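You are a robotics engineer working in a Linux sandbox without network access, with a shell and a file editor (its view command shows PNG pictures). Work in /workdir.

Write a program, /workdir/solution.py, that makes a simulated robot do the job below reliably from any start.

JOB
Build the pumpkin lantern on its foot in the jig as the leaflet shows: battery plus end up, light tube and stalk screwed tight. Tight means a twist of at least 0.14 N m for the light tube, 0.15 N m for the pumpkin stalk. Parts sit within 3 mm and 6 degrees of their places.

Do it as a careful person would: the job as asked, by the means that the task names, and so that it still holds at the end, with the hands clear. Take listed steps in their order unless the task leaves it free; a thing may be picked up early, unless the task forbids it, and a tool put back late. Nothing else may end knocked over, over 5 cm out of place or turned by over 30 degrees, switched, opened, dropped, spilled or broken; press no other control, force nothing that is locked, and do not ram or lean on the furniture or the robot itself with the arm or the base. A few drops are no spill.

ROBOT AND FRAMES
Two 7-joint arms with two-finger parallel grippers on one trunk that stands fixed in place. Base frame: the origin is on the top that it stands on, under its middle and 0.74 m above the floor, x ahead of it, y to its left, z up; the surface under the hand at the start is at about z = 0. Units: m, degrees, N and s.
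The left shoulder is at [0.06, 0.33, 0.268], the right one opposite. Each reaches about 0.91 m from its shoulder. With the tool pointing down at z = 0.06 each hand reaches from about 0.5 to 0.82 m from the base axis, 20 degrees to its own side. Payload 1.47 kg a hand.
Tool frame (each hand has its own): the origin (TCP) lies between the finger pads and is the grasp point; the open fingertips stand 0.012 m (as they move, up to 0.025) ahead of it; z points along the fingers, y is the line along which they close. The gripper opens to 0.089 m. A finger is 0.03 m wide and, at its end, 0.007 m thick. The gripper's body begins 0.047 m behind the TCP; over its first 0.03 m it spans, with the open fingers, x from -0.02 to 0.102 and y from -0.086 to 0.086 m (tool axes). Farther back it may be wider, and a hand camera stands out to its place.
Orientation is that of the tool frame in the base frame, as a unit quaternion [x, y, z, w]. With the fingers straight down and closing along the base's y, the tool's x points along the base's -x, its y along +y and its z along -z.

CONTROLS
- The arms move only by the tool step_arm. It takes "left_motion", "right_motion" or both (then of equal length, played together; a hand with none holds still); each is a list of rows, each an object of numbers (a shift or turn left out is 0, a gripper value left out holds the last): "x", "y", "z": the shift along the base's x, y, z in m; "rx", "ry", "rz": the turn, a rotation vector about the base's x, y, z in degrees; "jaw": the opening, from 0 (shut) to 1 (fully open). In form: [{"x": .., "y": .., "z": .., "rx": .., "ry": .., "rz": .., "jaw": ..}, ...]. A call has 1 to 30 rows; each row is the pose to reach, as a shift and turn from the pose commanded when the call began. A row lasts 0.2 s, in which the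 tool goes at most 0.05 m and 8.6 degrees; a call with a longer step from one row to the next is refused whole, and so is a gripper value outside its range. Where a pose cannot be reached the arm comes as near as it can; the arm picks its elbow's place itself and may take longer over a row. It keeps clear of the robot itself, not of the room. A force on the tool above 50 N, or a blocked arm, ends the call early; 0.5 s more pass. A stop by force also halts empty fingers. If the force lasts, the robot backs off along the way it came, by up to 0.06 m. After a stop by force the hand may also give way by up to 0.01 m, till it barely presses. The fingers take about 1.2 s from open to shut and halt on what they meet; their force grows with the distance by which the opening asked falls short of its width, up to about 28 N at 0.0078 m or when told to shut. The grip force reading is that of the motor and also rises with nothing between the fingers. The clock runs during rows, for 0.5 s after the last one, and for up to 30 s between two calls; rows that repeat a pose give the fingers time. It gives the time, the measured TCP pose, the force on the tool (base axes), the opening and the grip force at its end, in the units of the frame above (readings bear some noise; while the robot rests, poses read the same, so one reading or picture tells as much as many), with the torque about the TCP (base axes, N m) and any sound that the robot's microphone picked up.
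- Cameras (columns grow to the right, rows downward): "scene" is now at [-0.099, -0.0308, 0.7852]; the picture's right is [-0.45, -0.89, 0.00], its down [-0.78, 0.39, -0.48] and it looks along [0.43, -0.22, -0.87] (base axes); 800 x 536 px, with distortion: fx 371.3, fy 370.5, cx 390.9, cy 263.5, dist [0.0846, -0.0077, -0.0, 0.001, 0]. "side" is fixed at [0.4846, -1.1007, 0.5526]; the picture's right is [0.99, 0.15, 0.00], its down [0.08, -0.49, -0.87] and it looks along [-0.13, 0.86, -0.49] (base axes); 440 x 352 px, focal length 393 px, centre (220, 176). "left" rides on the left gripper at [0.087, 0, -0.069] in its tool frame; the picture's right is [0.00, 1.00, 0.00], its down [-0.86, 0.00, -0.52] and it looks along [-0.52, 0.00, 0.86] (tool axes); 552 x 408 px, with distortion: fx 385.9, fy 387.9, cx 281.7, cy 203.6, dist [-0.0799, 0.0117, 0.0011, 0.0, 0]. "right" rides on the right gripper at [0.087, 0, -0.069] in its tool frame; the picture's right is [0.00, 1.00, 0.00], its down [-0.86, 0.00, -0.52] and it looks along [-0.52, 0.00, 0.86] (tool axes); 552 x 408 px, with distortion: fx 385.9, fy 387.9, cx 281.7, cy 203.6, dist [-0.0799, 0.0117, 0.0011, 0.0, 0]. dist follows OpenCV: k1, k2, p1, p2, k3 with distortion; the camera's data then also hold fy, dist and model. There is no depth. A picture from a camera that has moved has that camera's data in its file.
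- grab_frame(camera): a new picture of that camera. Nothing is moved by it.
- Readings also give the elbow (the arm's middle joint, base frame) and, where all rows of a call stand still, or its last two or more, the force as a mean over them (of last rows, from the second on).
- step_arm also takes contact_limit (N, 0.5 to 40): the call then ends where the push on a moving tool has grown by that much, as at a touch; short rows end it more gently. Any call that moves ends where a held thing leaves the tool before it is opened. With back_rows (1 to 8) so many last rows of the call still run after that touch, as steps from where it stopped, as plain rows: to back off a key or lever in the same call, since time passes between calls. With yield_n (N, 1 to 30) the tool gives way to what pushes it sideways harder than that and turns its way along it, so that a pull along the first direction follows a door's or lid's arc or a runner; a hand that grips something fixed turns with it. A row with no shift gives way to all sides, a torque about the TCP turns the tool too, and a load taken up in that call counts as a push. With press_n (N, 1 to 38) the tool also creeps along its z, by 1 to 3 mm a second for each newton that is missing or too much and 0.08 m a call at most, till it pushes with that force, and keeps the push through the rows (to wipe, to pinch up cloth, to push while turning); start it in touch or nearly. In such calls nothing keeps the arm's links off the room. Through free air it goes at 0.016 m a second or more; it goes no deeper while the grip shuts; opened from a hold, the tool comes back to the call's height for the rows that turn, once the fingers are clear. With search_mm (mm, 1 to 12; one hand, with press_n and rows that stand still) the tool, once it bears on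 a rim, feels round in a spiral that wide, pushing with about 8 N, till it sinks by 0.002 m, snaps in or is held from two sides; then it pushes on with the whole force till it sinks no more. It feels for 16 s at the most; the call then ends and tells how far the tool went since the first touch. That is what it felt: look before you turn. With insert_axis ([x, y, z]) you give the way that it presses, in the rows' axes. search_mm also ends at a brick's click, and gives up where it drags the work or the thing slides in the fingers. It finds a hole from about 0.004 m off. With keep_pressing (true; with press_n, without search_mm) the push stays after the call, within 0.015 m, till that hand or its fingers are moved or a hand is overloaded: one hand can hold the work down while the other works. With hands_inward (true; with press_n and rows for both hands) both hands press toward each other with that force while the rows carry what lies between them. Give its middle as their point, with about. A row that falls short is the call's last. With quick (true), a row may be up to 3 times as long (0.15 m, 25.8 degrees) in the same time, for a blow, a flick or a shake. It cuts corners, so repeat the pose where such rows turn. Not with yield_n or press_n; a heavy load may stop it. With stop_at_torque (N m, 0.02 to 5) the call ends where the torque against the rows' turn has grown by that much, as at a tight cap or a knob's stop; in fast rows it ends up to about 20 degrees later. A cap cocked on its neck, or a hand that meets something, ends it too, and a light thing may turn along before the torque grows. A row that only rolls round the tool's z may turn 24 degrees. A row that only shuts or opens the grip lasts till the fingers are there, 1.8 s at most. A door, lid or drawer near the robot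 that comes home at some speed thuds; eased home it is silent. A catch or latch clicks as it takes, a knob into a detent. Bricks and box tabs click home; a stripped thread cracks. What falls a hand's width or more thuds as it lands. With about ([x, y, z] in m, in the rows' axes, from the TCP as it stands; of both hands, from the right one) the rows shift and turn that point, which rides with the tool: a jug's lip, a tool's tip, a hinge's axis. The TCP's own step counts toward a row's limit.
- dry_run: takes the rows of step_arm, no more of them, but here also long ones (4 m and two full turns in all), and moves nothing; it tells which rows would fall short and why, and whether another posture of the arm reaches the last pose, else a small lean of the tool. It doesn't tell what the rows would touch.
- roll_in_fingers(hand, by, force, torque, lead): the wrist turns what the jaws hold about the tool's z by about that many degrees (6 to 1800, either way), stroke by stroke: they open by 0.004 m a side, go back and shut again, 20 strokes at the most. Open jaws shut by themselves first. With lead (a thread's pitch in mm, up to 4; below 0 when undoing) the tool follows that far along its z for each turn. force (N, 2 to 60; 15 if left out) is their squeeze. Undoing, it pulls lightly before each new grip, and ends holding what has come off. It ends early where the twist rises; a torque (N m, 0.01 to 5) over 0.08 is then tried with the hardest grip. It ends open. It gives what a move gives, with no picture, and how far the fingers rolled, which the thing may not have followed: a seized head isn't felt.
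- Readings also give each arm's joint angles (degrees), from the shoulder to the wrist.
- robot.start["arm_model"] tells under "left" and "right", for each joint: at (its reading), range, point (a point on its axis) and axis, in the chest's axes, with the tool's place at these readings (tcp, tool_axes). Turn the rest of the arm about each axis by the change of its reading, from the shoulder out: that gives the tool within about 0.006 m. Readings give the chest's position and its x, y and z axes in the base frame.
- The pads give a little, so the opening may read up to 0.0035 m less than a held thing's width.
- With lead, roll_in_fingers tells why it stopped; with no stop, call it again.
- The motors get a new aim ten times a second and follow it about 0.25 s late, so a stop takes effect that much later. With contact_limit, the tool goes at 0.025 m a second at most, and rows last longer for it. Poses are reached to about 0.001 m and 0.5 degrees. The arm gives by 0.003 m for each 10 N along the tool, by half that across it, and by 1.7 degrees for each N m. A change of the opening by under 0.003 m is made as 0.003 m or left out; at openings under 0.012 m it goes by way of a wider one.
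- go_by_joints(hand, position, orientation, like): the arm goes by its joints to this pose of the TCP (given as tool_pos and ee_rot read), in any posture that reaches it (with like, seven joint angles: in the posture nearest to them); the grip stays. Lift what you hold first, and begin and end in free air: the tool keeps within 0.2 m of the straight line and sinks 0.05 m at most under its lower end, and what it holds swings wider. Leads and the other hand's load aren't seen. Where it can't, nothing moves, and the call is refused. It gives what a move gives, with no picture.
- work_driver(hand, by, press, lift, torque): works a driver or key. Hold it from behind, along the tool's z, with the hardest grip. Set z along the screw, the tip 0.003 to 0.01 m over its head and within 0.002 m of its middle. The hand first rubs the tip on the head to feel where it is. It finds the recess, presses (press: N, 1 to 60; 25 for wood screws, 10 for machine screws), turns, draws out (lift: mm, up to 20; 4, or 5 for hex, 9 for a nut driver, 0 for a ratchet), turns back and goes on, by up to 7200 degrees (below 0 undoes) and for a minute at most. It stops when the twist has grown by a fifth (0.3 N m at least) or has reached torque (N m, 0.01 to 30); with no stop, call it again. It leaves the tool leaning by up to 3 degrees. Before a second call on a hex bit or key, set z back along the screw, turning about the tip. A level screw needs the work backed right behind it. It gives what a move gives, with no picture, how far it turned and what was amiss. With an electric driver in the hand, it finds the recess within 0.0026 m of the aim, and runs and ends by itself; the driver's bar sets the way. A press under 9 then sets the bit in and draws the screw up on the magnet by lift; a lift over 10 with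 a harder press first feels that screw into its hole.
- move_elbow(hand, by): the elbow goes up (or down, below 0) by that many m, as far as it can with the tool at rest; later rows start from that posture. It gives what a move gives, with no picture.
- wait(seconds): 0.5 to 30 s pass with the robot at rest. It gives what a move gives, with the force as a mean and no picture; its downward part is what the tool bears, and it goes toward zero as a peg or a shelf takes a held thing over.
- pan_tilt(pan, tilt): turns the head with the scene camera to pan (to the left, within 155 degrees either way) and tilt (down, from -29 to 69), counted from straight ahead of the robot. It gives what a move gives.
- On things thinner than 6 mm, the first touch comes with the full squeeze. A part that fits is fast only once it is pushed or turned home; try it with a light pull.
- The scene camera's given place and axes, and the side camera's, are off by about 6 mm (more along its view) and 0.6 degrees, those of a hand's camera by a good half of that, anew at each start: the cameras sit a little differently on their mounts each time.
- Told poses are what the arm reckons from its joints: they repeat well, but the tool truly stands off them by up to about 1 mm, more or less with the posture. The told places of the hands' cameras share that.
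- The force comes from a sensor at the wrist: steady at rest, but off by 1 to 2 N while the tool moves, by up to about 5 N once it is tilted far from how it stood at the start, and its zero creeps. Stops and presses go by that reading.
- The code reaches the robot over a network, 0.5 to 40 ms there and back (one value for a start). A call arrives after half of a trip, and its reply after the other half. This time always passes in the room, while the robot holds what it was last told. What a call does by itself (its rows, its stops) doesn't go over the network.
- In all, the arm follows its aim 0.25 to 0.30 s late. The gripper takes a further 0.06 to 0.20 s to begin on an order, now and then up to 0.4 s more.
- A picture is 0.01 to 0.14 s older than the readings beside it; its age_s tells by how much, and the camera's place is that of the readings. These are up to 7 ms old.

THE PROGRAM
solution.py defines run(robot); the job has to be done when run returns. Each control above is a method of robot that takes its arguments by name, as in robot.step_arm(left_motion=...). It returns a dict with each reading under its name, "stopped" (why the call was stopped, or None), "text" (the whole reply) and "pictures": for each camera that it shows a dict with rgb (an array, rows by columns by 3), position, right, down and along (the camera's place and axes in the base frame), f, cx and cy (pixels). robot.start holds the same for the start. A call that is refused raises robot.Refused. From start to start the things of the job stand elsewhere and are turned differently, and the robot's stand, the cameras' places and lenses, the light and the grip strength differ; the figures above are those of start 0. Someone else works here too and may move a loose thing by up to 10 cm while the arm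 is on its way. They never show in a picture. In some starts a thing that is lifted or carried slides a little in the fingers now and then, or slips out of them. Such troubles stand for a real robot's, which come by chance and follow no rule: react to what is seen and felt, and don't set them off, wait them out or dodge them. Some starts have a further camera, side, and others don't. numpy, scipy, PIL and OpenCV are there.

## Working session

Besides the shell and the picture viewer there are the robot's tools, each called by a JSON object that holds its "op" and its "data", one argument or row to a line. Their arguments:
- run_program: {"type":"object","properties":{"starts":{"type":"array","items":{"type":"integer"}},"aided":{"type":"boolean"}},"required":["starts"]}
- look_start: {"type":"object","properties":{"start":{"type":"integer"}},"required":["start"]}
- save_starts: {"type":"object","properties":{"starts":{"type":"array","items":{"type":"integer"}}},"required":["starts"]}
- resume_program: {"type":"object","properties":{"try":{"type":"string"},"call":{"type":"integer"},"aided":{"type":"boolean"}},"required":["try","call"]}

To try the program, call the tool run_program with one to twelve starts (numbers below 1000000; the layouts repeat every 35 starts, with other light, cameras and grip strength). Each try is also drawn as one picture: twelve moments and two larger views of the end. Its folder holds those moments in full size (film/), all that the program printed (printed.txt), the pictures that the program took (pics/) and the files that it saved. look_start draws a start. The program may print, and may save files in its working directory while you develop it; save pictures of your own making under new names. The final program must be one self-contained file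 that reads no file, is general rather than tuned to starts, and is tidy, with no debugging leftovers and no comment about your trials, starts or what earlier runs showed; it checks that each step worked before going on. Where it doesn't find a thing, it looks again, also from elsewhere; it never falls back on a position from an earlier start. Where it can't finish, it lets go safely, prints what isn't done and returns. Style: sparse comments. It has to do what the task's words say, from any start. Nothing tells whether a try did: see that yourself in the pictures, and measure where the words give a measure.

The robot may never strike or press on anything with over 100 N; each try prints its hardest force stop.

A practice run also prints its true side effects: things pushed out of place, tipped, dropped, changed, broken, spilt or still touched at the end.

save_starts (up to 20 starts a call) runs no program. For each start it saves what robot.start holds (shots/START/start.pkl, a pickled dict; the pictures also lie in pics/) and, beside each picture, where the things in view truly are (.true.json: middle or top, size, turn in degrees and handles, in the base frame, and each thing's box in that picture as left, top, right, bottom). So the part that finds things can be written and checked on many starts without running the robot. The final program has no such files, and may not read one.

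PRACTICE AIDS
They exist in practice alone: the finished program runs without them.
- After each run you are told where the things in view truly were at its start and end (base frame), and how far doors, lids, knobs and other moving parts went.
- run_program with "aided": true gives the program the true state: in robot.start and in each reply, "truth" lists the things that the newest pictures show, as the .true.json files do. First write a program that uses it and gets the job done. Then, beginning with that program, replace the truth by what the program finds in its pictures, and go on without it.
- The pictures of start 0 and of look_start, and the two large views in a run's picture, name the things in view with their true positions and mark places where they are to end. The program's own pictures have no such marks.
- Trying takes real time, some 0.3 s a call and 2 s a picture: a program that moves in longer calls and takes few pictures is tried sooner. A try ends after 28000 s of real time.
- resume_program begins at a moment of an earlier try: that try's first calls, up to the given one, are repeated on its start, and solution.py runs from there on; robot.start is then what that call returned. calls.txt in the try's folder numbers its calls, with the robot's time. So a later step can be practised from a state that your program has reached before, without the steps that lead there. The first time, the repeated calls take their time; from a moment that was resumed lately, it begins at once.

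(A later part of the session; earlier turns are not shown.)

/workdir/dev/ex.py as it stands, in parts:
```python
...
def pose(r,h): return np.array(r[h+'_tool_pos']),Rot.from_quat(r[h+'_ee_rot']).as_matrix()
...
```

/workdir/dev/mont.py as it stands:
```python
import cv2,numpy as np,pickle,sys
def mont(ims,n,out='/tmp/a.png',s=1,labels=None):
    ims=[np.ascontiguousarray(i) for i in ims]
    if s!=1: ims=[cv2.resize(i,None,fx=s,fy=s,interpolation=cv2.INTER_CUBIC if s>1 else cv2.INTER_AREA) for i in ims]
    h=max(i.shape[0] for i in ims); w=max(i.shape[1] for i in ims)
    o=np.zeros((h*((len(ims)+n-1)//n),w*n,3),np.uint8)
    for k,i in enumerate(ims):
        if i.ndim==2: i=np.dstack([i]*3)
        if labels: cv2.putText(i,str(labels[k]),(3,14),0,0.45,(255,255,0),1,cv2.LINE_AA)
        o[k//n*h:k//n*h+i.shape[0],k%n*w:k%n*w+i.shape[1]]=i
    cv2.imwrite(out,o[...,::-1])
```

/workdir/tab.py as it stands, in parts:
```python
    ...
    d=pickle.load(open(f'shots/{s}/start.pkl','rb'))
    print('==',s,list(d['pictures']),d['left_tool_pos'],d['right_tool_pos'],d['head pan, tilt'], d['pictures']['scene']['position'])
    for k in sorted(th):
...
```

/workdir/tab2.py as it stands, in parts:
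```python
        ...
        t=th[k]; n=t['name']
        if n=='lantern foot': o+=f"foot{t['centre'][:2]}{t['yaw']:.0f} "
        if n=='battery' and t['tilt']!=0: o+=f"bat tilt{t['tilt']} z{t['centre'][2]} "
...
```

```bash
cd /workdir; cat > dev/a_geom.py <<'E'
"""Builds the pumpkin lantern: battery, light tube, six lobes, crown, leaf, stalk."""
import cv2
import numpy as np
from scipy.spatial.transform import Rotation

HANDS = ("left", "right")
OTHER = {"left": "right", "right": "left"}
EX, EY, EZ = np.eye(3)


# ---------------------------------------------------------------- geometry

def unit(v):
    v = np.asarray(v, float)
    return v / np.maximum(np.linalg.norm(v, axis=-1, keepdims=True), 1e-12)


def turn(axis, degrees):
    return Rotation.from_rotvec(unit(axis) * np.radians(degrees)).as_matrix()


def rotvec(R):
    return Rotation.from_matrix(R).as_rotvec()


def frame(p=(0, 0, 0), R=np.eye(3)):
    T = np.eye(4)
    T[:3, :3], T[:3, 3] = R, p
    return T


def inv(T):
    return frame(-T[:3, :3].T @ T[:3, 3], T[:3, :3].T)


def apply(T, points):
    return np.asarray(points, float) @ T[:3, :3].T + T[:3, 3]


def shifted(T, by):
    return frame(T[:3, 3] + by, T[:3, :3])


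def twist(d):
    return frame(d[:3], Rotation.from_rotvec(d[3:]).as_matrix())


def axes(z, x):
    """The rotation with this z axis and its x axis nearest to x."""
    z = unit(z)
    x = unit(x - z * (z @ x))
    return np.column_stack([x, np.cross(z, x), z])


def heading(degrees):
    return np.array([np.cos(np.radians(degrees)), np.sin(np.radians(degrees)), 0.0])


def bearing(v):
    return np.degrees(np.arctan2(v[1], v[0]))


def angle(a, b):
    return np.degrees(np.arccos(np.clip(unit(a) @ unit(b), -1, 1)))


def wrap(degrees, period=360.0):
    return (degrees + period / 2) % period - period / 2


def gap(A, B):
    """Distance in m and angle in degrees between two poses."""
    return np.linalg.norm(A[:3, 3] - B[:3, 3]), np.degrees(np.linalg.norm(rotvec(A[:3, :3].T @ B[:3, :3])))


def blend(A, B, s):
    part = Rotation.from_rotvec(s * rotvec(B[:3, :3] @ A[:3, :3].T)).as_matrix()
    return frame(A[:3, 3] + s * (B[:3, 3] - A[:3, 3]), part @ A[:3, :3])


class Picture:
    """A camera picture with its pose; hand pictures also keep the tool pose."""

    def __init__(self, data, hand=None, tool=None):
        self.rgb = np.ascontiguousarray(data["rgb"])
        self.hand, self.tool = hand, tool
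        along = np.asarray(data["along"], float)
        self.told = frame(data["position"], axes(along, np.asarray(data["right"], float)))
        self.pose = self.told
        self.focal = np.array([data["f"], data.get("fy", data["f"])])
        self.centre = np.array([data["cx"], data["cy"]])
        self.dist = np.array(data.get("dist", np.zeros(5)), float)
        self.size = np.array(self.rgb.shape[1::-1])
        self.cache = {}

    def lens(self, local):
        xy = local[..., :2] / np.maximum(local[..., 2:], 1e-3)
        k1, k2, p1, p2, k3 = self.dist
        x, y = xy[..., 0], xy[..., 1]
        r2 = np.minimum(x * x + y * y, 3.0)
        radial = 1 + r2 * (k1 + r2 * (k2 + r2 * k3))
        bent = np.stack([x * radial + 2 * p1 * x * y + p2 * (r2 + 2 * x * x),
                         y * radial + p1 * (r2 + 2 * y * y) + 2 * p2 * x * y], -1)
        return bent * self.focal + self.centre - 0.5

    def project(self, points):
        return self.lens(apply(inv(self.pose), points))

    def rays(self, pixels):
        K = np.array([[self.focal[0], 0, self.centre[0] - 0.5], [0, self.focal[1], self.centre[1] - 0.5], [0, 0, 1]])
        xy = cv2.undistortPoints(np.asarray(pixels, float).reshape(-1, 1, 2), K, self.dist)[:, 0]
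        return unit(np.column_stack([xy, np.ones(len(xy))]) @ self.pose[:3, :3].T)

    def on_plane(self, pixels, z):
        d = self.rays(pixels)
        return self.pose[:3, 3] + d * ((z - self.pose[2, 3]) / np.minimum(d[:, 2:], -1e-3))

    def inside(self, pixels, margin=0):
        return np.all((pixels >= margin) & (pixels <= self.size - 1 - margin), axis=-1)
E
cat > dev/t_kin.py <<'E'
import sys; sys.path.insert(0,'/workdir/dev')
from a_geom import *
import pickle
out,start=pickle.load(open('/workdir/runs/007_start13/shots.pkl','rb'))
np.set_printoptions(precision=4,suppress=True,linewidth=150)
for s in (0,1,5):
  start=pickle.load(open(f'/workdir/shots/{s}/start.pkl','rb'))
  for h in HANDS:
    m=start['arm_model'][h]
    P=np.array(m['point'])+start['chest position']; A=unit(m['axis'])
    T=np.eye(4); P0=[];A0=[]
    for i in range(7):
        P0.append(apply(T,P[i])); A0.append(T[:3,:3]@A[i])
        R=turn(A[i],-m['at'][i]); T=T@frame(P[i]-R@P[i],R)
    tcp=T@frame(np.array(m['tcp'])+start['chest position'],np.array(m['tool_axes']).T)
    if s==0: print(h); print(np.hstack([P0,A0]))
    print(tcp[:3].ravel())
E
python3 dev/t_kin.py
```

```text
left
[[ 0.06    0.3302  0.2681  0.      0.     -1.    ]
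 [ 0.06    0.3302  0.2681 -0.      1.      0.    ]
 [ 0.06    0.3302  0.5612 -0.      0.     -1.    ]
 [ 0.1125  0.3302  0.5612  0.0001  1.      0.    ]
 [ 0.0351  0.3302  0.9037 -0.     -0.0001 -1.    ]
 [ 0.0351  0.3302  0.9037  0.0002  1.     -0.    ]
 [-0.041   0.3303  1.0007  0.0001 -0.0001 -1.    ]]
[-1.     -0.0001 -0.0001 -0.0411  0.0001 -1.      0.0001  0.3303 -0.0001  0.0001  1.      1.1505]
right
[[ 0.06   -0.3298  0.2681  0.      0.      1.    ]
 [ 0.06   -0.3298  0.2681 -0.      1.      0.    ]
 [ 0.06   -0.3298  0.5612 -0.      0.      1.    ]
 [ 0.1125 -0.3298  0.5611 -0.      1.     -0.    ]
 [ 0.0351 -0.3298  0.9036 -0.0001  0.      1.    ]
 [ 0.0351 -0.3298  0.9036 -0.      1.     -0.0001]
 [-0.041  -0.3298  1.0006  0.      0.0001  1.    ]]
[-1.     -0.      0.     -0.041   0.     -1.      0.0001 -0.3298  0.      0.0001  1.      1.1504]
[-1.     -0.0002  0.     -0.041   0.0002 -1.     -0.      0.33    0.     -0.      1.      1.1501]
[-1.     -0.     -0.     -0.041   0.     -1.     -0.0001 -0.3302 -0.     -0.0001  1.      1.1502]
[-1.     -0.0001  0.0002 -0.0409  0.0001 -1.     -0.0001  0.3302  0.0002 -0.0001  1.      1.1505]
[-1.      0.0002  0.     -0.041  -0.0002 -1.     -0.0001 -0.3299  0.     -0.0001  1.      1.1505]
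```

```bash
cd /workdir; cat > dev/t_ov.py <<'E'
import sys; sys.path.insert(0,'/workdir/dev')
from a_geom import *
from mont import *
out,start=pickle.load(open('/workdir/runs/007_start13/shots.pkl','rb'))
ims=[]
for tag,p,r in out[:4]:
    pic=Picture(p); T=frame(r['right_tool_pos'],Rotation.from_quat(r['right_ee_rot']).as_matrix())
    # rectified view onto the tool plane through the axis
    u=EX if 'side' in tag else EY
    a=np.arange(-0.13,0.13,0.0007); z=np.arange(-0.30,0.04,0.0007)
    A,Z=np.meshgrid(a,z)
    px=pic.project(apply(T,A[...,None]*u+Z[...,None]*EZ)).astype(np.float32)
    im=cv2.remap(pic.rgb,px[...,0],px[...,1],cv2.INTER_CUBIC); im=(255*(im/255.)**0.7).astype(np.uint8)
    for v in np.arange(-0.1,0.11,0.05):
        x=int((v+0.13)/0.0007); cv2.line(im,(x,0),(x,999),(0,255,0),1)
    for v in np.arange(-0.25,0.01,0.05):
        x=int((v+0.3)/0.0007); cv2.line(im,(0,x),(999,x),(0,255,0),1); cv2.putText(im,'%.2f'%v,(0,x-2),0,0.4,(255,0,0))
    ims.append(im)
mont(ims,4)
E
python3 dev/t_ov.py
```

```text
(no output)
```

View /tmp/a.png

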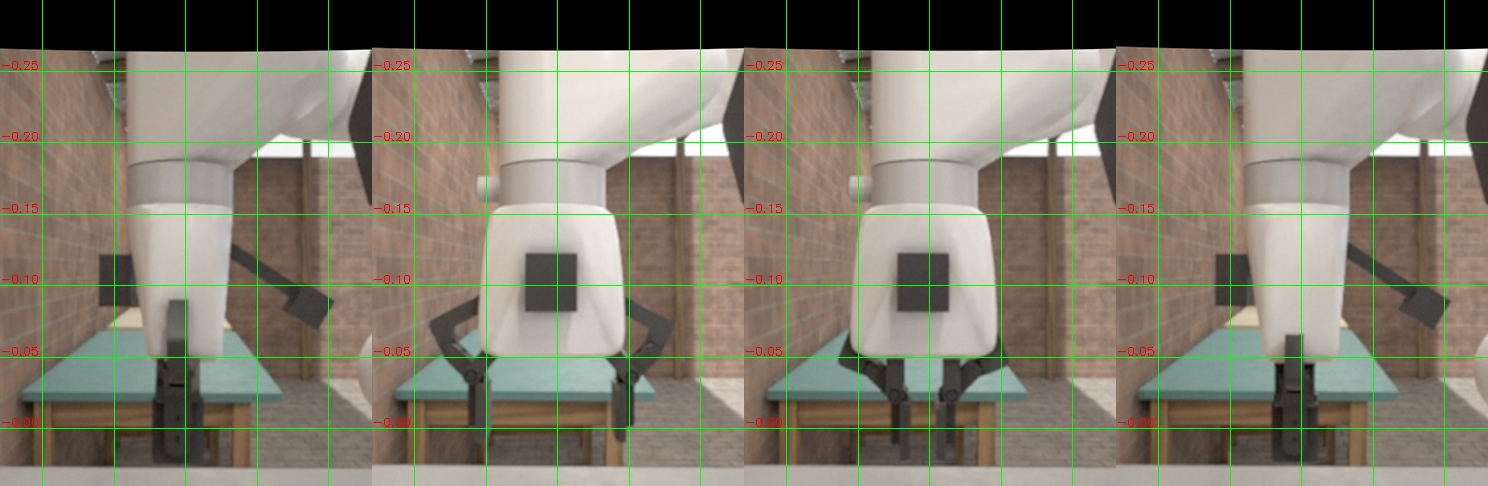

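```bash
cd /workdir; cat > dev/b_arm.py <<'E'
from a_geom import *
#<<<


# ---------------------------------------------------------------- arm model

# Spheres round the links: link, centre from the shoulder with the arm straight up, radius.
LINK_SPHERES = np.array([
    [0, 0, 0, -0.245, 0.066], [0, 0, 0, -0.18, 0.056], [0, 0, 0, -0.12, 0.056],
    [1, 0, 0, -0.06, 0.058], [1, 0, 0.01, 0, 0.066],
    [2, 0, 0.075, 0, 0.066], [2, 0, 0.07, 0.06, 0.06], [2, 0, 0.035, 0.12, 0.06], [2, 0, 0, 0.18, 0.054],
    [3, 0.01, 0, 0.235, 0.054], [3, 0.0525, 0, 0.293, 0.058],
    [4, 0.0525, -0.07, 0.293, 0.058], [4, 0.01, -0.06, 0.33, 0.056], [4, -0.025, -0.035, 0.375, 0.056],
    [4, -0.025, 0, 0.43, 0.05],
    [5, -0.025, 0, 0.49, 0.048], [5, -0.025, 0.025, 0.54, 0.05], [5, -0.025, 0.05, 0.59, 0.046],
    [5, -0.025, 0.055, 0.6355, 0.048],
    [6, -0.025, -0.01, 0.6355, 0.05], [6, -0.065, 0, 0.645, 0.046], [6, -0.101, 0, 0.62, 0.046],
    [6, -0.101, 0, 0.675, 0.046]])
OPEN = 0.089


def finger_reach(width):
    """How far the fingertips stand ahead of the TCP at this opening."""
    return np.sqrt(0.055 ** 2 - (width / 2 - 0.009) ** 2) - 0.030


def hand_boxes(width):
    """Lower and upper corners of boxes round the gripper in the tool frame; the fingertips come first."""
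    tip, half = finger_reach(width), width / 2
    side = [([-0.015, half, tip - 0.03], [0.015, half + 0.0075, tip]),
            ([-0.017, half - 0.002, tip - 0.068], [0.017, half + 0.021, tip - 0.03]),
            ([-0.012, 0.02, -0.095], [0.012, 0.054 + 0.74 * half, tip - 0.062])]
    boxes = []
    for lo, hi in side:
        boxes += [(lo, hi), ([lo[0], -hi[1], lo[2]], [hi[0], -lo[1], hi[2]])]
    boxes += [([-0.027, -0.052, -0.10], [0.027, 0.052, -0.047]), ([-0.038, -0.052, -0.19], [0.038, 0.052, -0.10]),
              ([-0.058, -0.018, -0.123], [-0.03, 0.018, -0.083]), ([0.068, -0.016, -0.102], [0.104, 0.016, -0.066]),
              ([0.03, -0.01, -0.13], [0.075, 0.01, -0.09])]
    return np.array(boxes)


class Arm:
    """Forward and inverse kinematics, for many joint vectors (radians) at once."""

    def __init__(self, model, chest):
        points, spin = np.array(model["point"]) + chest, unit(model["axis"])
        T, self.points, self.spin = np.eye(4), [], []
        for p, a, at in zip(points, spin, model["at"]):
            self.points.append(apply(T, p))
            self.spin.append(T[:3, :3] @ a)
            R = turn(a, -at)
            T = T @ frame(p - R @ p, R)
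        self.points, self.spin = np.array(self.points), np.array(self.spin)
        self.rest = T @ frame(np.array(model["tcp"]) + chest, np.array(model["tool_axes"]).T)
        self.shoulder = self.points[0]
        self.low, self.high = np.radians(np.array(model["range"]) + [4, -4]).T
        self.cross = np.array([np.cross(np.eye(3), a) for a in self.spin])
        self.link = LINK_SPHERES[:, 0].astype(int)
        self.centres, self.radii = LINK_SPHERES[:, 1:4] + self.shoulder, LINK_SPHERES[:, 4]

    def links(self, q):
        s, c = np.sin(q)[..., None, None], np.cos(q)[..., None, None]
        R = np.eye(3) + s * self.cross + (1 - c) * (self.cross @ self.cross)
        step = np.zeros(q.shape + (4, 4))
        step[..., :3, :3], step[..., 3, 3] = R, 1
        step[..., :3, 3] = self.points - (R @ self.points[..., None])[..., 0]
        out = np.empty((len(q), 8, 4, 4))
        out[:, 0] = np.eye(4)
        for i in range(7):
            out[:, i + 1] = out[:, i] @ step[:, i]
        return out

    def tool(self, q):
        return self.links(np.atleast_2d(q))[:, 7] @ self.rest

    def spheres(self, links):
        T = links[:, self.link]
        return (T[..., :3, :3] @ self.centres[..., None])[..., 0] + T[..., :3, 3]
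E
cat > dev/t_ov.py <<'E'
import sys; sys.path.insert(0,'/workdir/dev')
from b_arm import *
from mont import *
out,start=pickle.load(open('/workdir/runs/007_start13/shots.pkl','rb'))
arms={h:Arm(start['arm_model'][h],np.array(start['chest position'])) for h in HANDS}
def ov(p,r,s=1.4,flip=False):
    pic=Picture(p); im=cv2.resize(pic.rgb,None,fx=s,fy=s)
    for h in HANDS:
        a=arms[h]; C=a.spheres(a.links(np.radians([r[h+'_joint angles']])))[0]
        for c,rad,l in zip(C,a.radii,a.link):
            d=apply(inv(pic.pose),c)
            if d[2]<0.15: continue
            u=axes(c-pic.pose[:3,3],EZ+0.01); t=np.linspace(0,6.283,40)[:,None]
            px=pic.project(c+rad*(np.cos(t)*u[:,0]+np.sin(t)*u[:,1]))*s
            cv2.polylines(im,[px.astype(np.int32)],True,[(255,0,0),(0,160,0),(0,0,255)][l%3],1,cv2.LINE_AA)
    return im[::-1,::-1] if flip else im
mont([ov(*out[4][1:],flip=True),ov(*out[6][1:],flip=True),ov(*out[8][1:],s=0.96),ov(start['pictures']['scene'],start,s=0.96)],2)
E
python3 dev/t_ov.py
```

```text
(no output)
```

View /tmp/a.png

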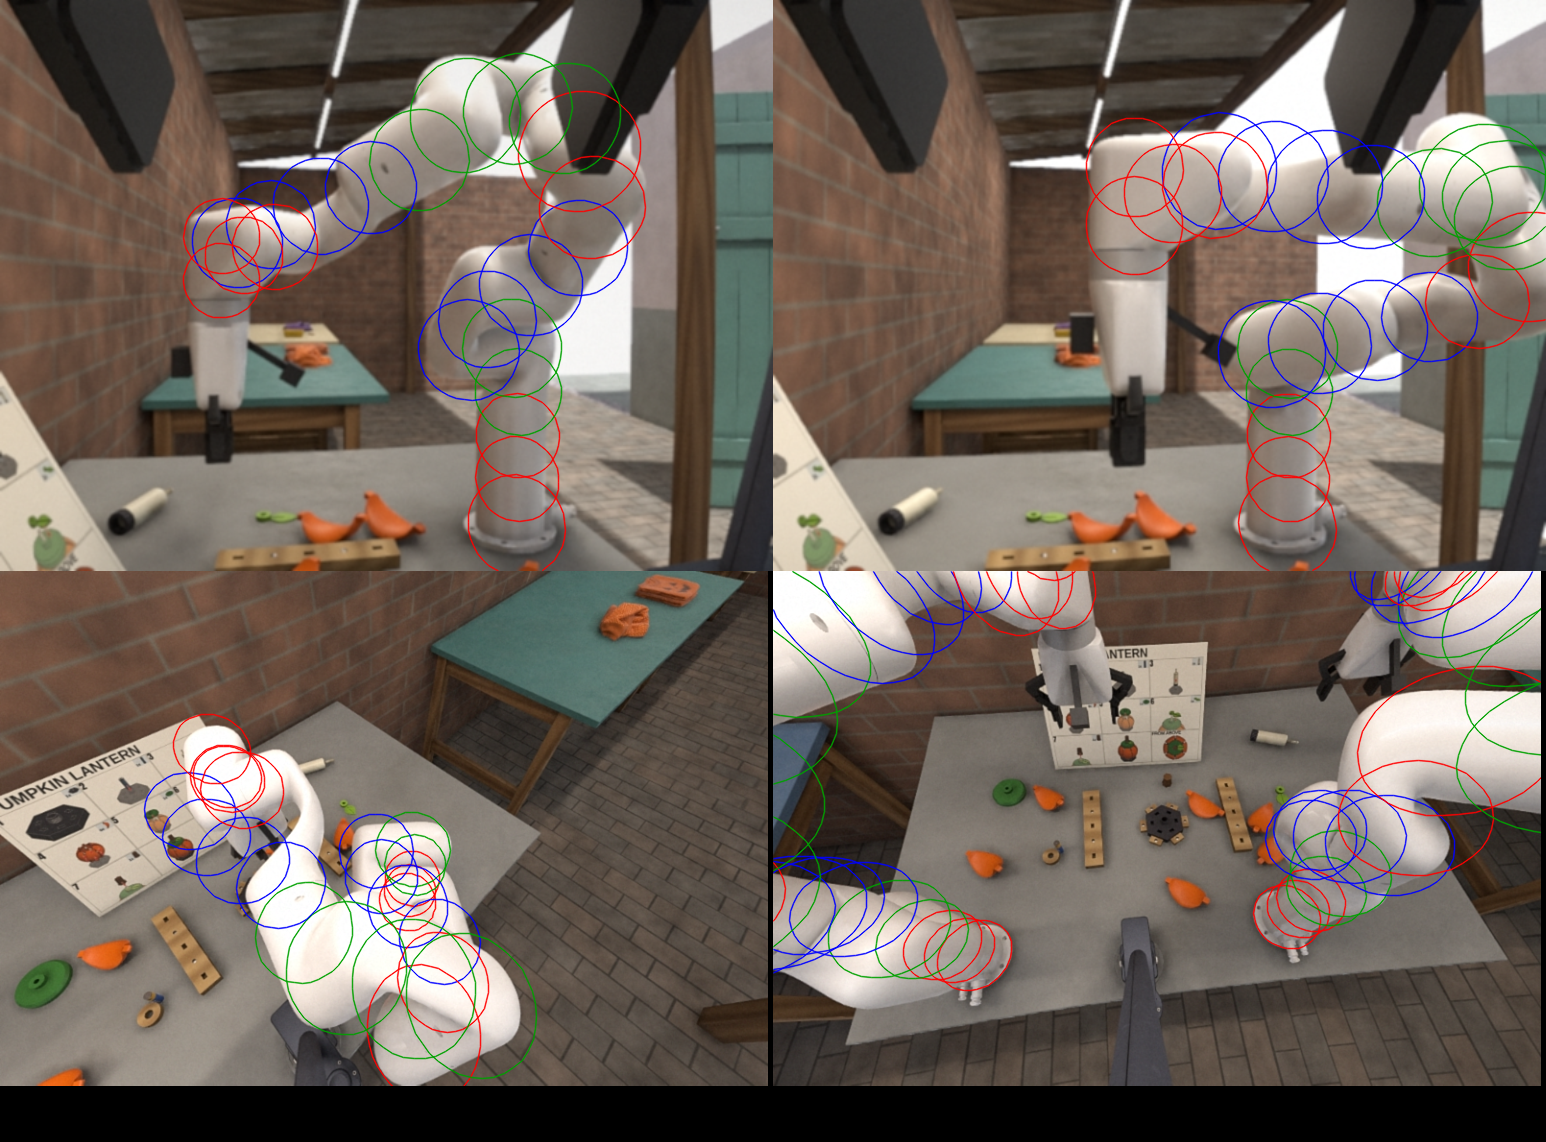

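```bash
cd /workdir; python3 - <<'E'
import re
s=open('dev/b_arm.py').read()
a=s.index('LINK_SPHERES = np.array(['); b=s.index('OPEN =')
s=s[:a]+'''LINK_SPHERES = np.array([
    [0, 0, 0, -0.245, 0.066], [0, 0, 0, -0.18, 0.056], [0, 0, 0, -0.12, 0.056],
    [1, 0, 0, -0.06, 0.058], [1, 0, 0.005, 0, 0.066],
    [2, 0, 0.075, 0, 0.066], [2, 0, 0.07, 0.06, 0.06], [2, 0, 0.035, 0.12, 0.06], [2, 0, 0, 0.18, 0.054],
    [3, 0.015, 0, 0.235, 0.054], [3, 0.0525, 0, 0.293, 0.06],
    [4, 0.0525, -0.07, 0.293, 0.058], [4, 0.01, -0.06, 0.33, 0.056], [4, -0.025, -0.035, 0.37, 0.056],
    [4, -0.025, 0, 0.39, 0.052], [4, -0.025, 0, 0.44, 0.048],
    [5, -0.025, 0, 0.49, 0.048], [5, -0.025, -0.025, 0.54, 0.048], [5, -0.025, -0.045, 0.59, 0.044],
    [5, -0.025, -0.045, 0.6355, 0.046],
    [6, -0.025, 0.01, 0.6355, 0.048], [6, -0.065, 0, 0.645, 0.046], [6, -0.101, 0, 0.62, 0.048],
    [6, -0.101, 0, 0.675, 0.046]])
'''+s[b:]
open('dev/b_arm.py','w').write(s)
s=open('dev/t_ov.py').read()
s=s[:s.index('mont([ov')]+'''
L=[pickle.load(open(f'/workdir/shots/{k}/start.pkl','rb')) for k in (1,7,11)]
mont([ov(*out[8][1:],s=0.8)]+[ov(d['pictures']['scene'],d,s=0.8) for d in L],2)
'''
open('dev/t_ov.py','w').write(s)
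E
python3 dev/t_ov.py
```

```text
(no output)
```

View /tmp/a.png

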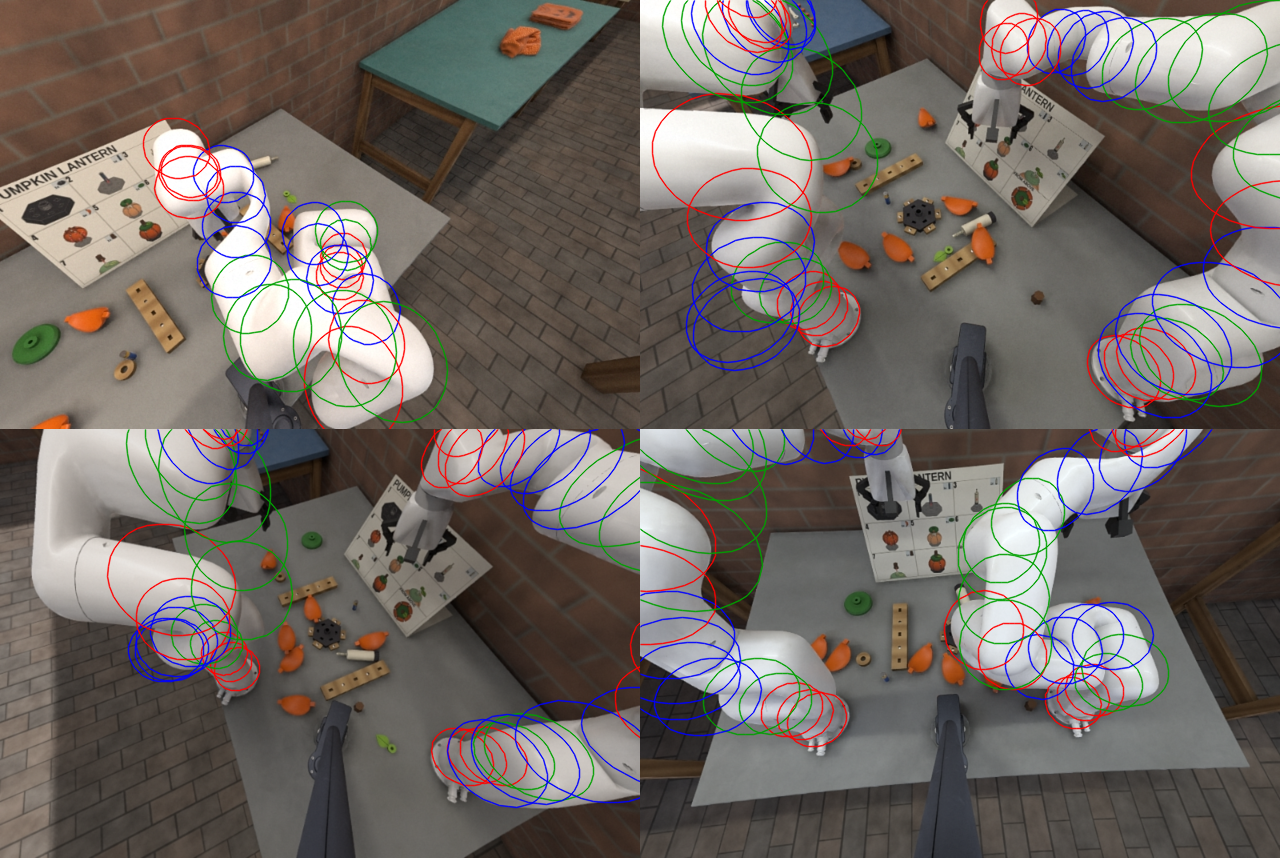

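```bash
cd /workdir; sed -i 's/self.centres, self.radii = LINK_SPHERES\[:, 1:4\] + self.shoulder, LINK_SPHERES\[:, 4\]/self.centres = LINK_SPHERES[:, 1:4] * [1, -np.sign(self.shoulder[1]), 1] + self.shoulder\n        self.radii = LINK_SPHERES[:, 4]/' dev/b_arm.py; cat > dev/t_ov2.py <<'E'
import sys; sys.path.insert(0,'/workdir/dev')
from b_arm import *
from mont import *
S=pickle.load(open('/workdir/runs/006_start13/shots.pkl','rb'))
L=[s for s in S if s[0][0]=='post']
ims=[]
def rect(pic,O,U,V,ur,vr,res,grid):
    a=np.arange(*ur,res); z=np.arange(vr[1],vr[0],-res)
    A,Z=np.meshgrid(a,z)
    px=pic.project(O+A[...,None]*U+Z[...,None]*V).astype(np.float32)
    im=cv2.remap(pic.rgb,px[...,0],px[...,1],cv2.INTER_CUBIC); im=(255*(im/255.)**0.7).astype(np.uint8)
    for v in np.arange(np.ceil(ur[0]/grid)*grid,ur[1],grid):
        x=int((v-ur[0])/res); cv2.line(im,(x,0),(x,1999),(0,255,0),1); cv2.putText(im,'%.2f'%v,(x+2,12),0,0.4,(255,0,0))
    for v in np.arange(np.ceil(vr[0]/grid)*grid,vr[1],grid):
        x=int((vr[1]-v)/res); cv2.line(im,(0,x),(1999,x),(0,255,0),1); cv2.putText(im,'%.2f'%v,(0,x-2),0,0.4,(255,0,0))
    return im
if __name__=='__main__':
  for k in (0,3): ims.append(rect(Picture(L[k][1]),np.zeros(3),EX,EZ,(-0.15,0.12),(-0.03,0.25),0.0006,0.05))
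  ims.append(rect(Picture(L[2][1]),np.zeros(3),EX,EZ,(-0.3,0.1),(0.3,0.9),0.0013,0.1))
  mont(ims,3)
  ims=[]
  import json
  for s in (2,4,0,7,18,34):
    d=pickle.load(open(f'/workdir/shots/{s}/start.pkl','rb'))
    t=[t for t in json.load(open(f'/workdir/shots/{s}/pics/000_scene.true.json'))['things'] if t['name']=='lantern foot'][0]
    ims.append(rect(Picture(d['pictures']['scene']),np.array(t['centre'])*[1,1,0],heading(t['yaw']),heading(t['yaw']+90),(-0.8,0.8),(-0.55,0.6),0.003,0.2))
  mont(ims,3,'/tmp/b.png')
E
python3 dev/t_ov2.py
```

```text
(no output)
```

View /tmp/a.png

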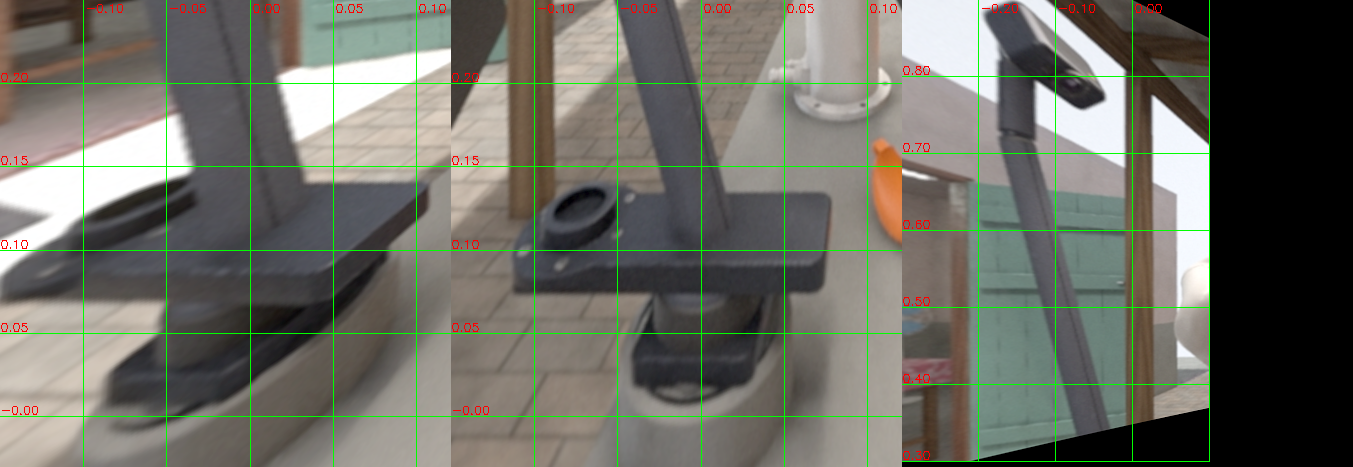

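View /tmp/b.png

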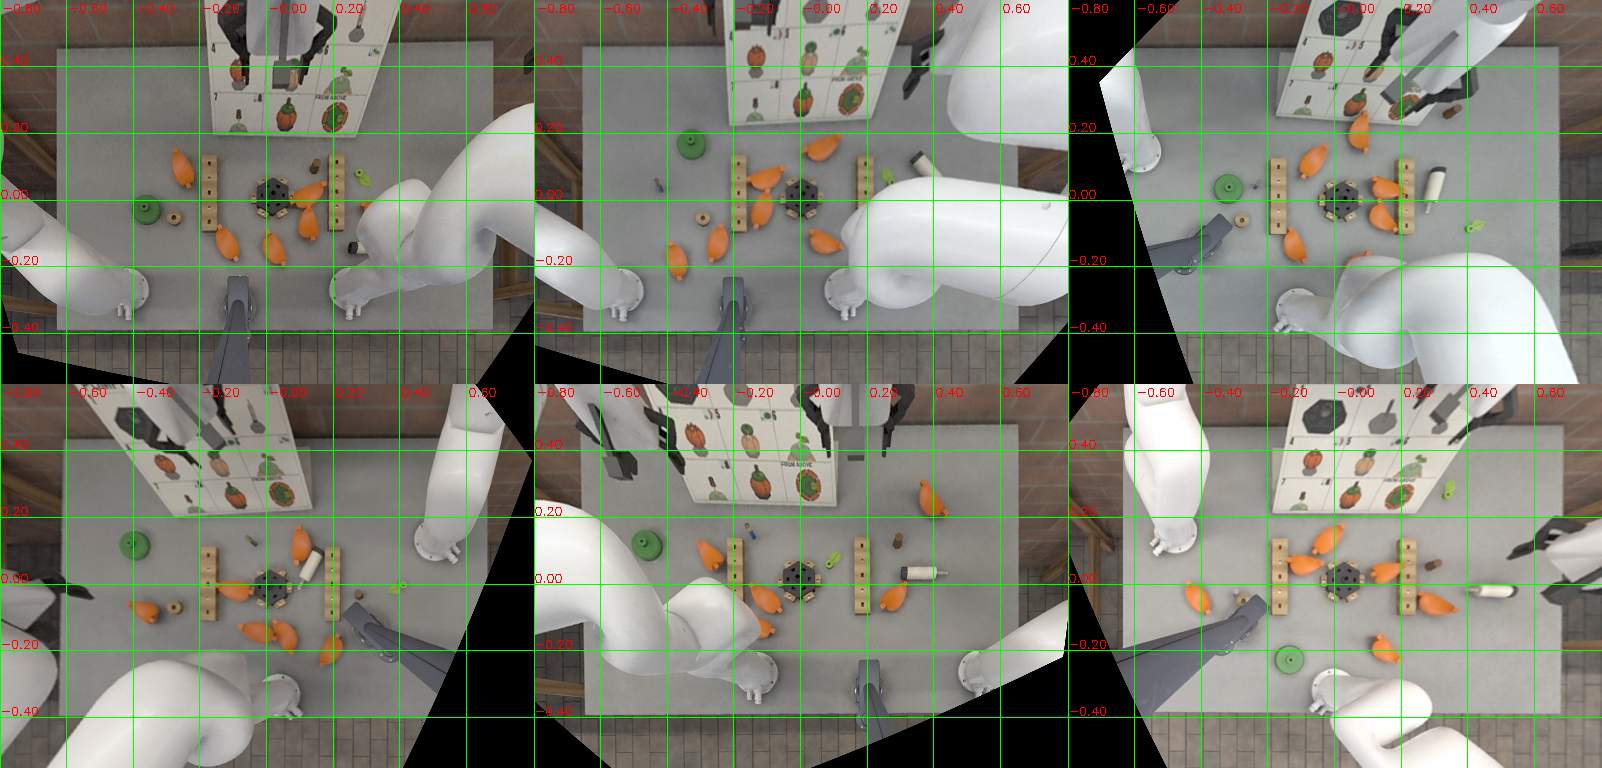

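```bash
cd /workdir; cat > dev/c_fit.py <<'E'
from b_arm import *
#<<<


# ---------------------------------------------------------------- fitting models to pictures

class Shape:
    """A solid made of lofts; each loft is a stack of convex rings (stations, points, 3)."""

    def __init__(self, lofts):
        self.vertices = np.vstack([loft.reshape(-1, 3) for loft in lofts])
        self.slices, faces, first = [], [], 0
        for loft in lofts:
            n, m = loft.shape[:2]
            index = first + np.arange(n * m).reshape(n, m)
            self.slices += [index[i:i + 2].ravel() for i in range(n - 1)]
            after = np.roll(index, -1, 1)
            faces += list(np.stack([index[:-1], after[:-1], after[1:], index[1:]], -1).reshape(-1, 4))
            faces += [index[0, ::-1], index[-1]]
            first += n * m
        self.normals = unit([np.cross(self.vertices[f], self.vertices[np.roll(f, -1)]).sum(0) for f in faces])
        sides = {}
        for k, f in enumerate(faces):
            for a, b in zip(f, np.roll(f, -1)):
                sides.setdefault((min(a, b), max(a, b)), []).append(k)
        self.edges, self.sides = np.array(list(sides)), np.array(list(sides.values()))

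    def mask(self, pic, T, scale=1):
        local = apply(inv(pic.pose) @ T, self.vertices)
        out = np.zeros(pic.size[::-1] * scale, np.uint8)
        if local[:, 2].min() > 0.01:
            px = np.round(((pic.lens(local) + 0.5) * scale - 0.5) * 16).astype(np.int32)
            for s in self.slices:
                cv2.fillConvexPoly(out, cv2.convexHull(px[s]), 1, shift=4)
        return out

    def outline(self, pic, T, step=0.002):
        """Points on the outer contour in the shape's frame, and their outward normals in the picture."""
        eye = apply(inv(T), pic.pose[:3, 3])
        a, b = self.vertices[self.edges].transpose(1, 0, 2)
        facing = np.einsum("esk,ek->es", self.normals[self.sides], eye - (a + b) / 2) > 0
        rim = np.flatnonzero(facing[:, 0] != facing[:, 1])
        count = np.maximum(1, np.round(np.linalg.norm(b - a, axis=1)[rim] / step)).astype(int)
        share = np.concatenate([(np.arange(n) + 0.5) / n for n in count])[:, None]
        rim = np.repeat(rim, count)
        points = a[rim] + share * (b - a)[rim]
        px, normal = edge_normals(pic, T, points, (b - a)[rim])
        mask = self.mask(pic, T, 2)
        ahead, behind = (sample(mask, (px + s * 1.2 * normal) * 2 + 0.5) > 0 for s in (1, -1))
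        normal[ahead] *= -1
        keep = (ahead != behind) & pic.inside(px, 4)
        self.used = rim[keep], share[keep]
        return points[keep], normal[keep]


def edge_normals(pic, T, points, along):
    px = pic.project(apply(T, points))
    tangent = unit(pic.project(apply(T, points + 1e-4 * unit(along))) - px)
    return px, tangent[:, ::-1] * [1, -1]


def sample(image, px):
    px = np.asarray(px, np.float32)
    flat = px.reshape(len(px), -1, 2)
    out = cv2.remap(image, flat[..., 0], flat[..., 1], cv2.INTER_LINEAR, borderMode=cv2.BORDER_REPLICATE)
    return out.reshape(px.shape[:-1] + image.shape[2:])


def find_edges(image, px, normal, reach):
    """Offsets along the normals to the strongest edge, and its strength.

    In a plain image only a falling edge counts; in a colour image any change does."""
    t = np.arange(-reach - 1, reach + 1.01, 0.5)
    side = normal[:, None, ::-1] * [1, -1]
    line = px[:, None] + t[:, None] * normal[:, None]
    profile = sum(sample(image, line + s * side) for s in (-0.7, 0, 0.7)) / 3
    change = profile[:, :-2] - profile[:, 2:]
    change = np.linalg.norm(change, axis=2) if change.ndim == 3 else change
    t = t[1:-1]
    peak = (change[:, 1:-1] >= change[:, :-2]) & (change[:, 1:-1] >= change[:, 2:])
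    best = np.argmax(peak * change[:, 1:-1] * (1 - 0.5 * (t[1:-1] / reach) ** 2), 1) + 1
    row = np.arange(len(px))
    left, mid, right = (change[row, best + k] for k in (-1, 0, 1))
    fine = np.clip(0.5 * (left - right) / np.minimum(left - 2 * mid + right, -1e-6), -0.5, 0.5)
    return t[best] + 0.5 * fine, mid * peak[row, best - 1]


def solve(residuals, sigma, offset, scale, rounds=4):
    """Robust Gauss-Newton on pixel residuals, with a prior that pulls offset + x to zero."""
    x, sigma = np.zeros(len(sigma)), np.asarray(sigma, float)
    r = residuals(x)
    J = np.column_stack([(residuals(d) - r) / 1e-5 for d in np.eye(len(x)) * 1e-5])
    for _ in range(rounds):
        e = r + J @ x
        w = 1 / (1 + (e / scale) ** 2) ** 2 / scale ** 2 / 4
        H = J.T @ (J * w[:, None]) + np.diag(sigma ** -2)
        x = x - np.linalg.solve(H, J.T @ (w * e) + (offset + x) / sigma ** 2)
    return x, r + J @ x, H
E
cat > dev/fit_lobe.py <<'E'
import sys; sys.path.insert(0,'/workdir/dev')
from c_fit import *
from mont import *
from scipy.interpolate import CubicSpline
np.set_printoptions(precision=2,suppress=True,linewidth=170)
K=np.array([0,0.08,0.25,0.5,0.75,0.92,1.0])
def tab(x,z0,z1,t,w,c):
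    def ring(z,i): return [[x+a*(t/2-i),b*(w/2-i),z] for a,b in ((1,-1),(1,1),(-1,1),(-1,-1))]
    s=np.sign(z1-z0)
    r=[ring(z0,0),ring(z1-s*c[1],0),ring(z1,c[0])]
    return np.array(r if s>0 else r[::-1])
def lofts(p):
    H=p[0]; t=0.5-0.5*np.cos(np.linspace(0,np.pi,25)); t=0.5*t+0.5*np.linspace(0,1,25)
    xc,ao,ai,w=[CubicSpline(K,p[1+7*i:8+7*i])(t)[:,None] for i in range(4)]
    po,pi_,py=p[29:32]
    ph=np.linspace(0,2*np.pi,32,endpoint=False); c,s=np.cos(ph),np.sin(ph)
    c=np.where(abs(c)<1e-9,0,c)
    x=xc+np.where(c>0,ao*np.abs(c)**po,-ai*np.abs(c)**pi_); y=w*s
    body=np.stack([x,y,np.broadcast_to(H*t[:,None],x.shape)],-1)
    xb,lb,tb,wb,xt,lt,tt,wt,c0,c1,c2,c3=p[32:44]
    return [body/1000,tab(xb,0,-lb,tb,wb,(c0,c1))/1000,tab(xt,H,H+lt,tt,wt,(c2,c3))/1000]
P=np.array([89, 2,12,24,29,23,10,0, 5,7,7,6,6,6,4, 7,8,9,10,9,7,5, 13,20,27,30,26,18,11, 1,1,1, 0,13,8,12,0,10,8,12,1.2,2,1.2,2.])
sig=np.array([3]+[5]*28+[.3,.3,.01]+[0.001,2,1,1,3,2,1,1,.5,.7,.5,.7])
def feat(pic):
    f=pic.rgb.astype(np.float32); return f[...,0]-1.2*f[...,1]
if __name__=='__main__':
  S=pickle.load(open('/workdir/runs/005_start2/shots.pkl','rb'))
  pics=[Picture(s[1]) for s in S if s[0][0]=='lobe']
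  z=unit(-heading(20)*np.cos(.19)-EZ*np.sin(.19)); R=axes(z,-EZ)
  T=frame(np.array([0.404,0.162,0.019])-R@[0.0145,0,0.043],R)
  D=np.eye(4); P0=P.copy(); dsum=np.zeros(6)
  for it,reach in enumerate([14,10,8,6,5,4,3,3,2,2,2,2,2,2]):
    sh=Shape(lofts(P)); obs=[]
    for pic in pics:
        pic.pose=pic.told@D
        pts,n=sh.outline(pic,T); px=pic.project(apply(T,pts))
        o,st=find_edges(feat(pic),px,n,reach); k=st>6
        obs.append((pic,sh.edges[sh.used[0][k]],sh.used[1][k],n[k],(px+o[:,None]*n)[k]))
    def res(x):
        V=np.vstack([l.reshape(-1,3) for l in lofts(P+x[12:]*1000)]); TT=T@twist(x[:6]); out=[]
        for pic,e,s,n,m in obs:
            X=V[e[:,0]]*(1-s)+V[e[:,1]]*s
            out.append(((pic.lens(apply(inv(pic.told@D@twist(x[6:12]))@TT,X))-m)*n).sum(1))
        return np.concatenate(out)
    f=0.01 if it<2 else 1
    x,r,H=solve(res,np.r_[[.01]*3,[.2]*3,[.004]*3,[.006]*3,sig/1000*f],np.r_[np.zeros(6),dsum,(P-P0)/1000],max(0.4,reach/3))
    T=T@twist(x[:6]); D=D@twist(x[6:12]); dsum+=x[6:12]; P=P+x[12:]*1000
    print(it,len(r),np.median(abs(r)).round(3))
  print(dsum[:3]*1000,np.degrees(dsum[3:])); print(P[0],P[1:29].reshape(4,7),P[29:32],P[32:],sep='\n'); print(T)
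  V=Shape(lofts(P)).vertices; print(V.min(0)*1000,V.max(0)*1000,apply(T,(V.min(0)+V.max(0))/2)*1000,apply(T,V)[:,2].min()*1000)
  np.save('/workdir/dev/lobeP.npy',P)
  ims=[]
  for pic in [pics[i] for i in (3,5,6,7)]:
    pts,n=sh.outline(pic,T,0.0007); px=pic.project(apply(T,pts)); c=px.mean(0).astype(int)-[145,80]
    im=cv2.resize(pic.rgb[c[1]:c[1]+160,c[0]:c[0]+290],None,fx=2.6,fy=2.6,interpolation=cv2.INTER_CUBIC)
    for q in (px-c+.5)*2.6-.5: cv2.circle(im,tuple(np.round(q).astype(int)),0,(0,255,255))
    ims.append(im)
  mont(ims,2)
E
time python3 dev/fit_lobe.py
```

```text
0 1537 1.339
1 1546 1.229
2 1538 0.285
3 1505 0.255
4 1495 0.25
5 1491 0.239
6 1497 0.234
7 1500 0.222
8 1497 0.222
9 1499 0.219
10 1495 0.22
11 1496 0.22
12 1498 0.213
13 1495 0.214
[0.43 2.06 1.66] [-0.29 -0.04 -0.2 ]
87.30688866043134
[[ 1.75 11.78 21.88 26.66 22.16 11.61  1.25]
 [ 5.01  7.23  1.8   3.11  1.26  8.29  3.97]
 [ 7.08  7.35  9.28 10.16  9.41  6.59  5.42]
 [12.03 18.92 26.68 30.62 26.48 18.55 11.46]]
[0.91 1.07 1.  ]
[-0.   13.7   8.05 12.43  1.19 13.05  8.34 12.39  1.42  1.81  1.31  2.32]
[[ 0.16  0.34 -0.93  0.44]
 [ 0.06 -0.94 -0.34  0.18]
 [-0.98 -0.   -0.18  0.04]
 [ 0.    0.    0.    1.  ]]
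[ -5.33 -30.62 -13.7 ] [ 29.77  30.62 100.36] [403.65 163.07  21.94] 4.60180910859262
real	0m2.290s
user	0m3.640s
sys	0m0.099s
```

View /tmp/a.png

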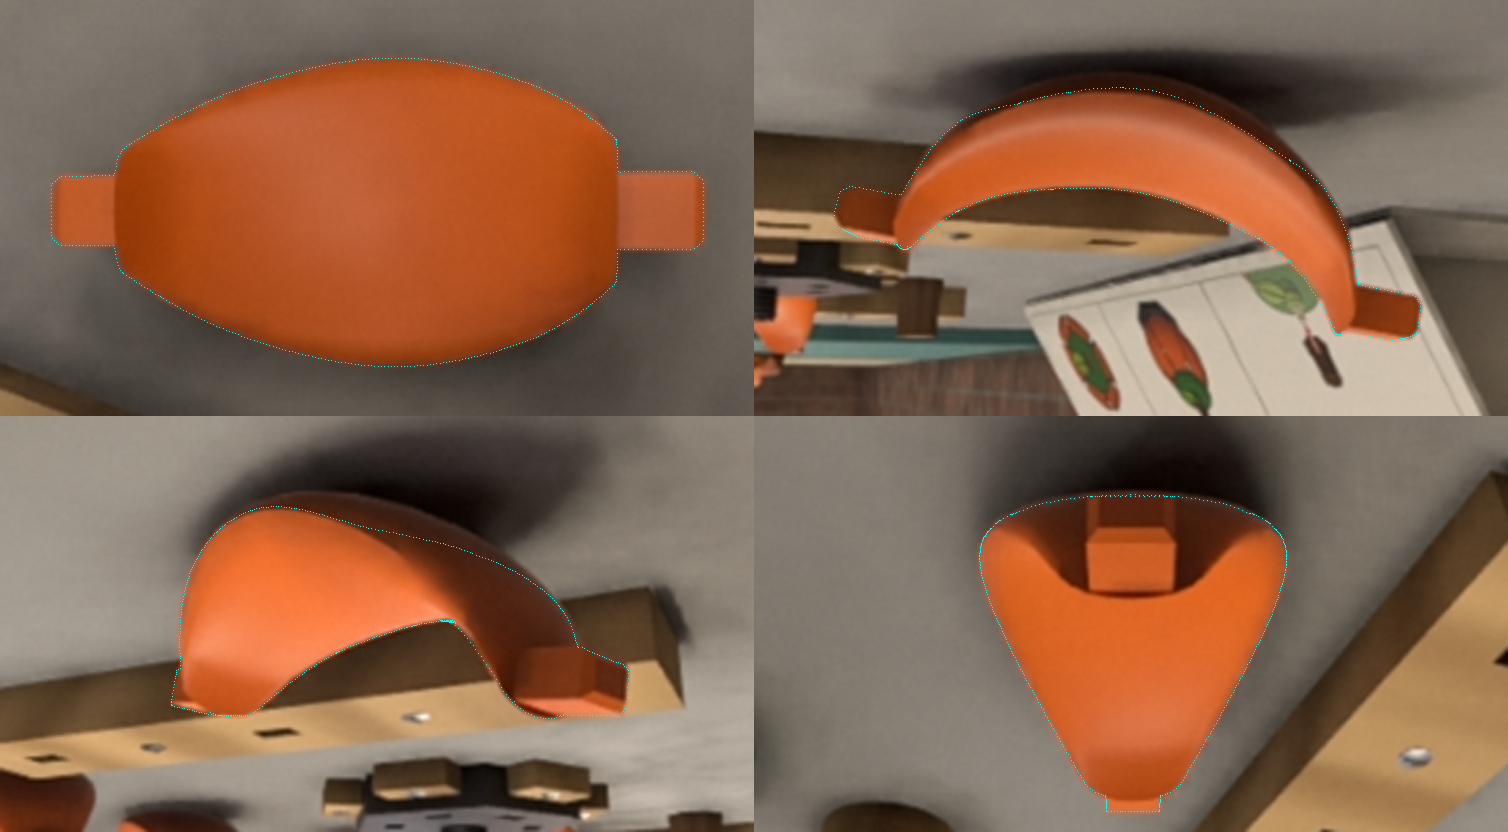

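{"op": "save_starts", "data": {
  "starts": [35,71,107,143,179,215,251,287,323,359,395,431,467,503,539,575,611,647,683,719]
}}

```text
shots/35: start.pkl, pics/000_scene.true.json, pics/000_right.true.json, pics/000_left.true.json, pics/000_side.true.json
shots/71: start.pkl, pics/000_scene.true.json, pics/000_right.true.json, pics/000_left.true.json, pics/000_side.true.json
shots/107: start.pkl, pics/000_scene.true.json, pics/000_right.true.json, pics/000_left.true.json, pics/000_side.true.json
shots/143: start.pkl, pics/000_scene.true.json, pics/000_right.true.json, pics/000_left.true.json, pics/000_side.true.json
shots/179: start.pkl, pics/000_scene.true.json, pics/000_right.true.json, pics/000_left.true.json, pics/000_side.true.json
shots/215: start.pkl, pics/000_scene.true.json, pics/000_right.true.json, pics/000_left.true.json, pics/000_side.true.json
shots/251: start.pkl, pics/000_scene.true.json, pics/000_right.true.json, pics/000_left.true.json, pics/000_side.true.json
shots/287: start.pkl, pics/000_scene.true.json, pics/000_right.true.json, pics/000_left.true.json, pics/000_side.true.json
shots/323: start.pkl, pics/000_scene.true.json, pics/000_right.true.json, pics/000_left.true.json, pics/000_side.true.json
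shots/359: start.pkl, pics/000_scene.true.json, pics/000_right.true.json, pics/000_left.true.json, pics/000_side.true.json
shots/395: start.pkl, pics/000_scene.true.json, pics/000_right.true.json, pics/000_left.true.json, pics/000_side.true.json
shots/431: start.pkl, pics/000_scene.true.json, pics/000_right.true.json, pics/000_left.true.json, pics/000_side.true.json
shots/467: start.pkl, pics/000_scene.true.json, pics/000_right.true.json, pics/000_left.true.json, pics/000_side.true.json
shots/503: start.pkl, pics/000_scene.true.json, pics/000_right.true.json, pics/000_left.true.json, pics/000_side.true.json
shots/539: start.pkl, pics/000_scene.true.json, pics/000_right.true.json, pics/000_left.true.json, pics/000_side.true.json
shots/575: start.pkl, pics/000_scene.true.json, pics/000_right.true.json, pics/000_left.true.json, pics/000_side.true.json
shots/611: start.pkl, pics/000_scene.true.json, pics/000_right.true.json, pics/000_left.true.json, pics/000_side.true.json
shots/647: start.pkl, pics/000_scene.true.json, pics/000_right.true.json, pics/000_left.true.json, pics/000_side.true.json
shots/683: start.pkl, pics/000_scene.true.json, pics/000_right.true.json, pics/000_left.true.json, pics/000_side.true.json
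shots/719: start.pkl, pics/000_scene.true.json, pics/000_right.true.json, pics/000_left.true.json, pics/000_side.true.json
```

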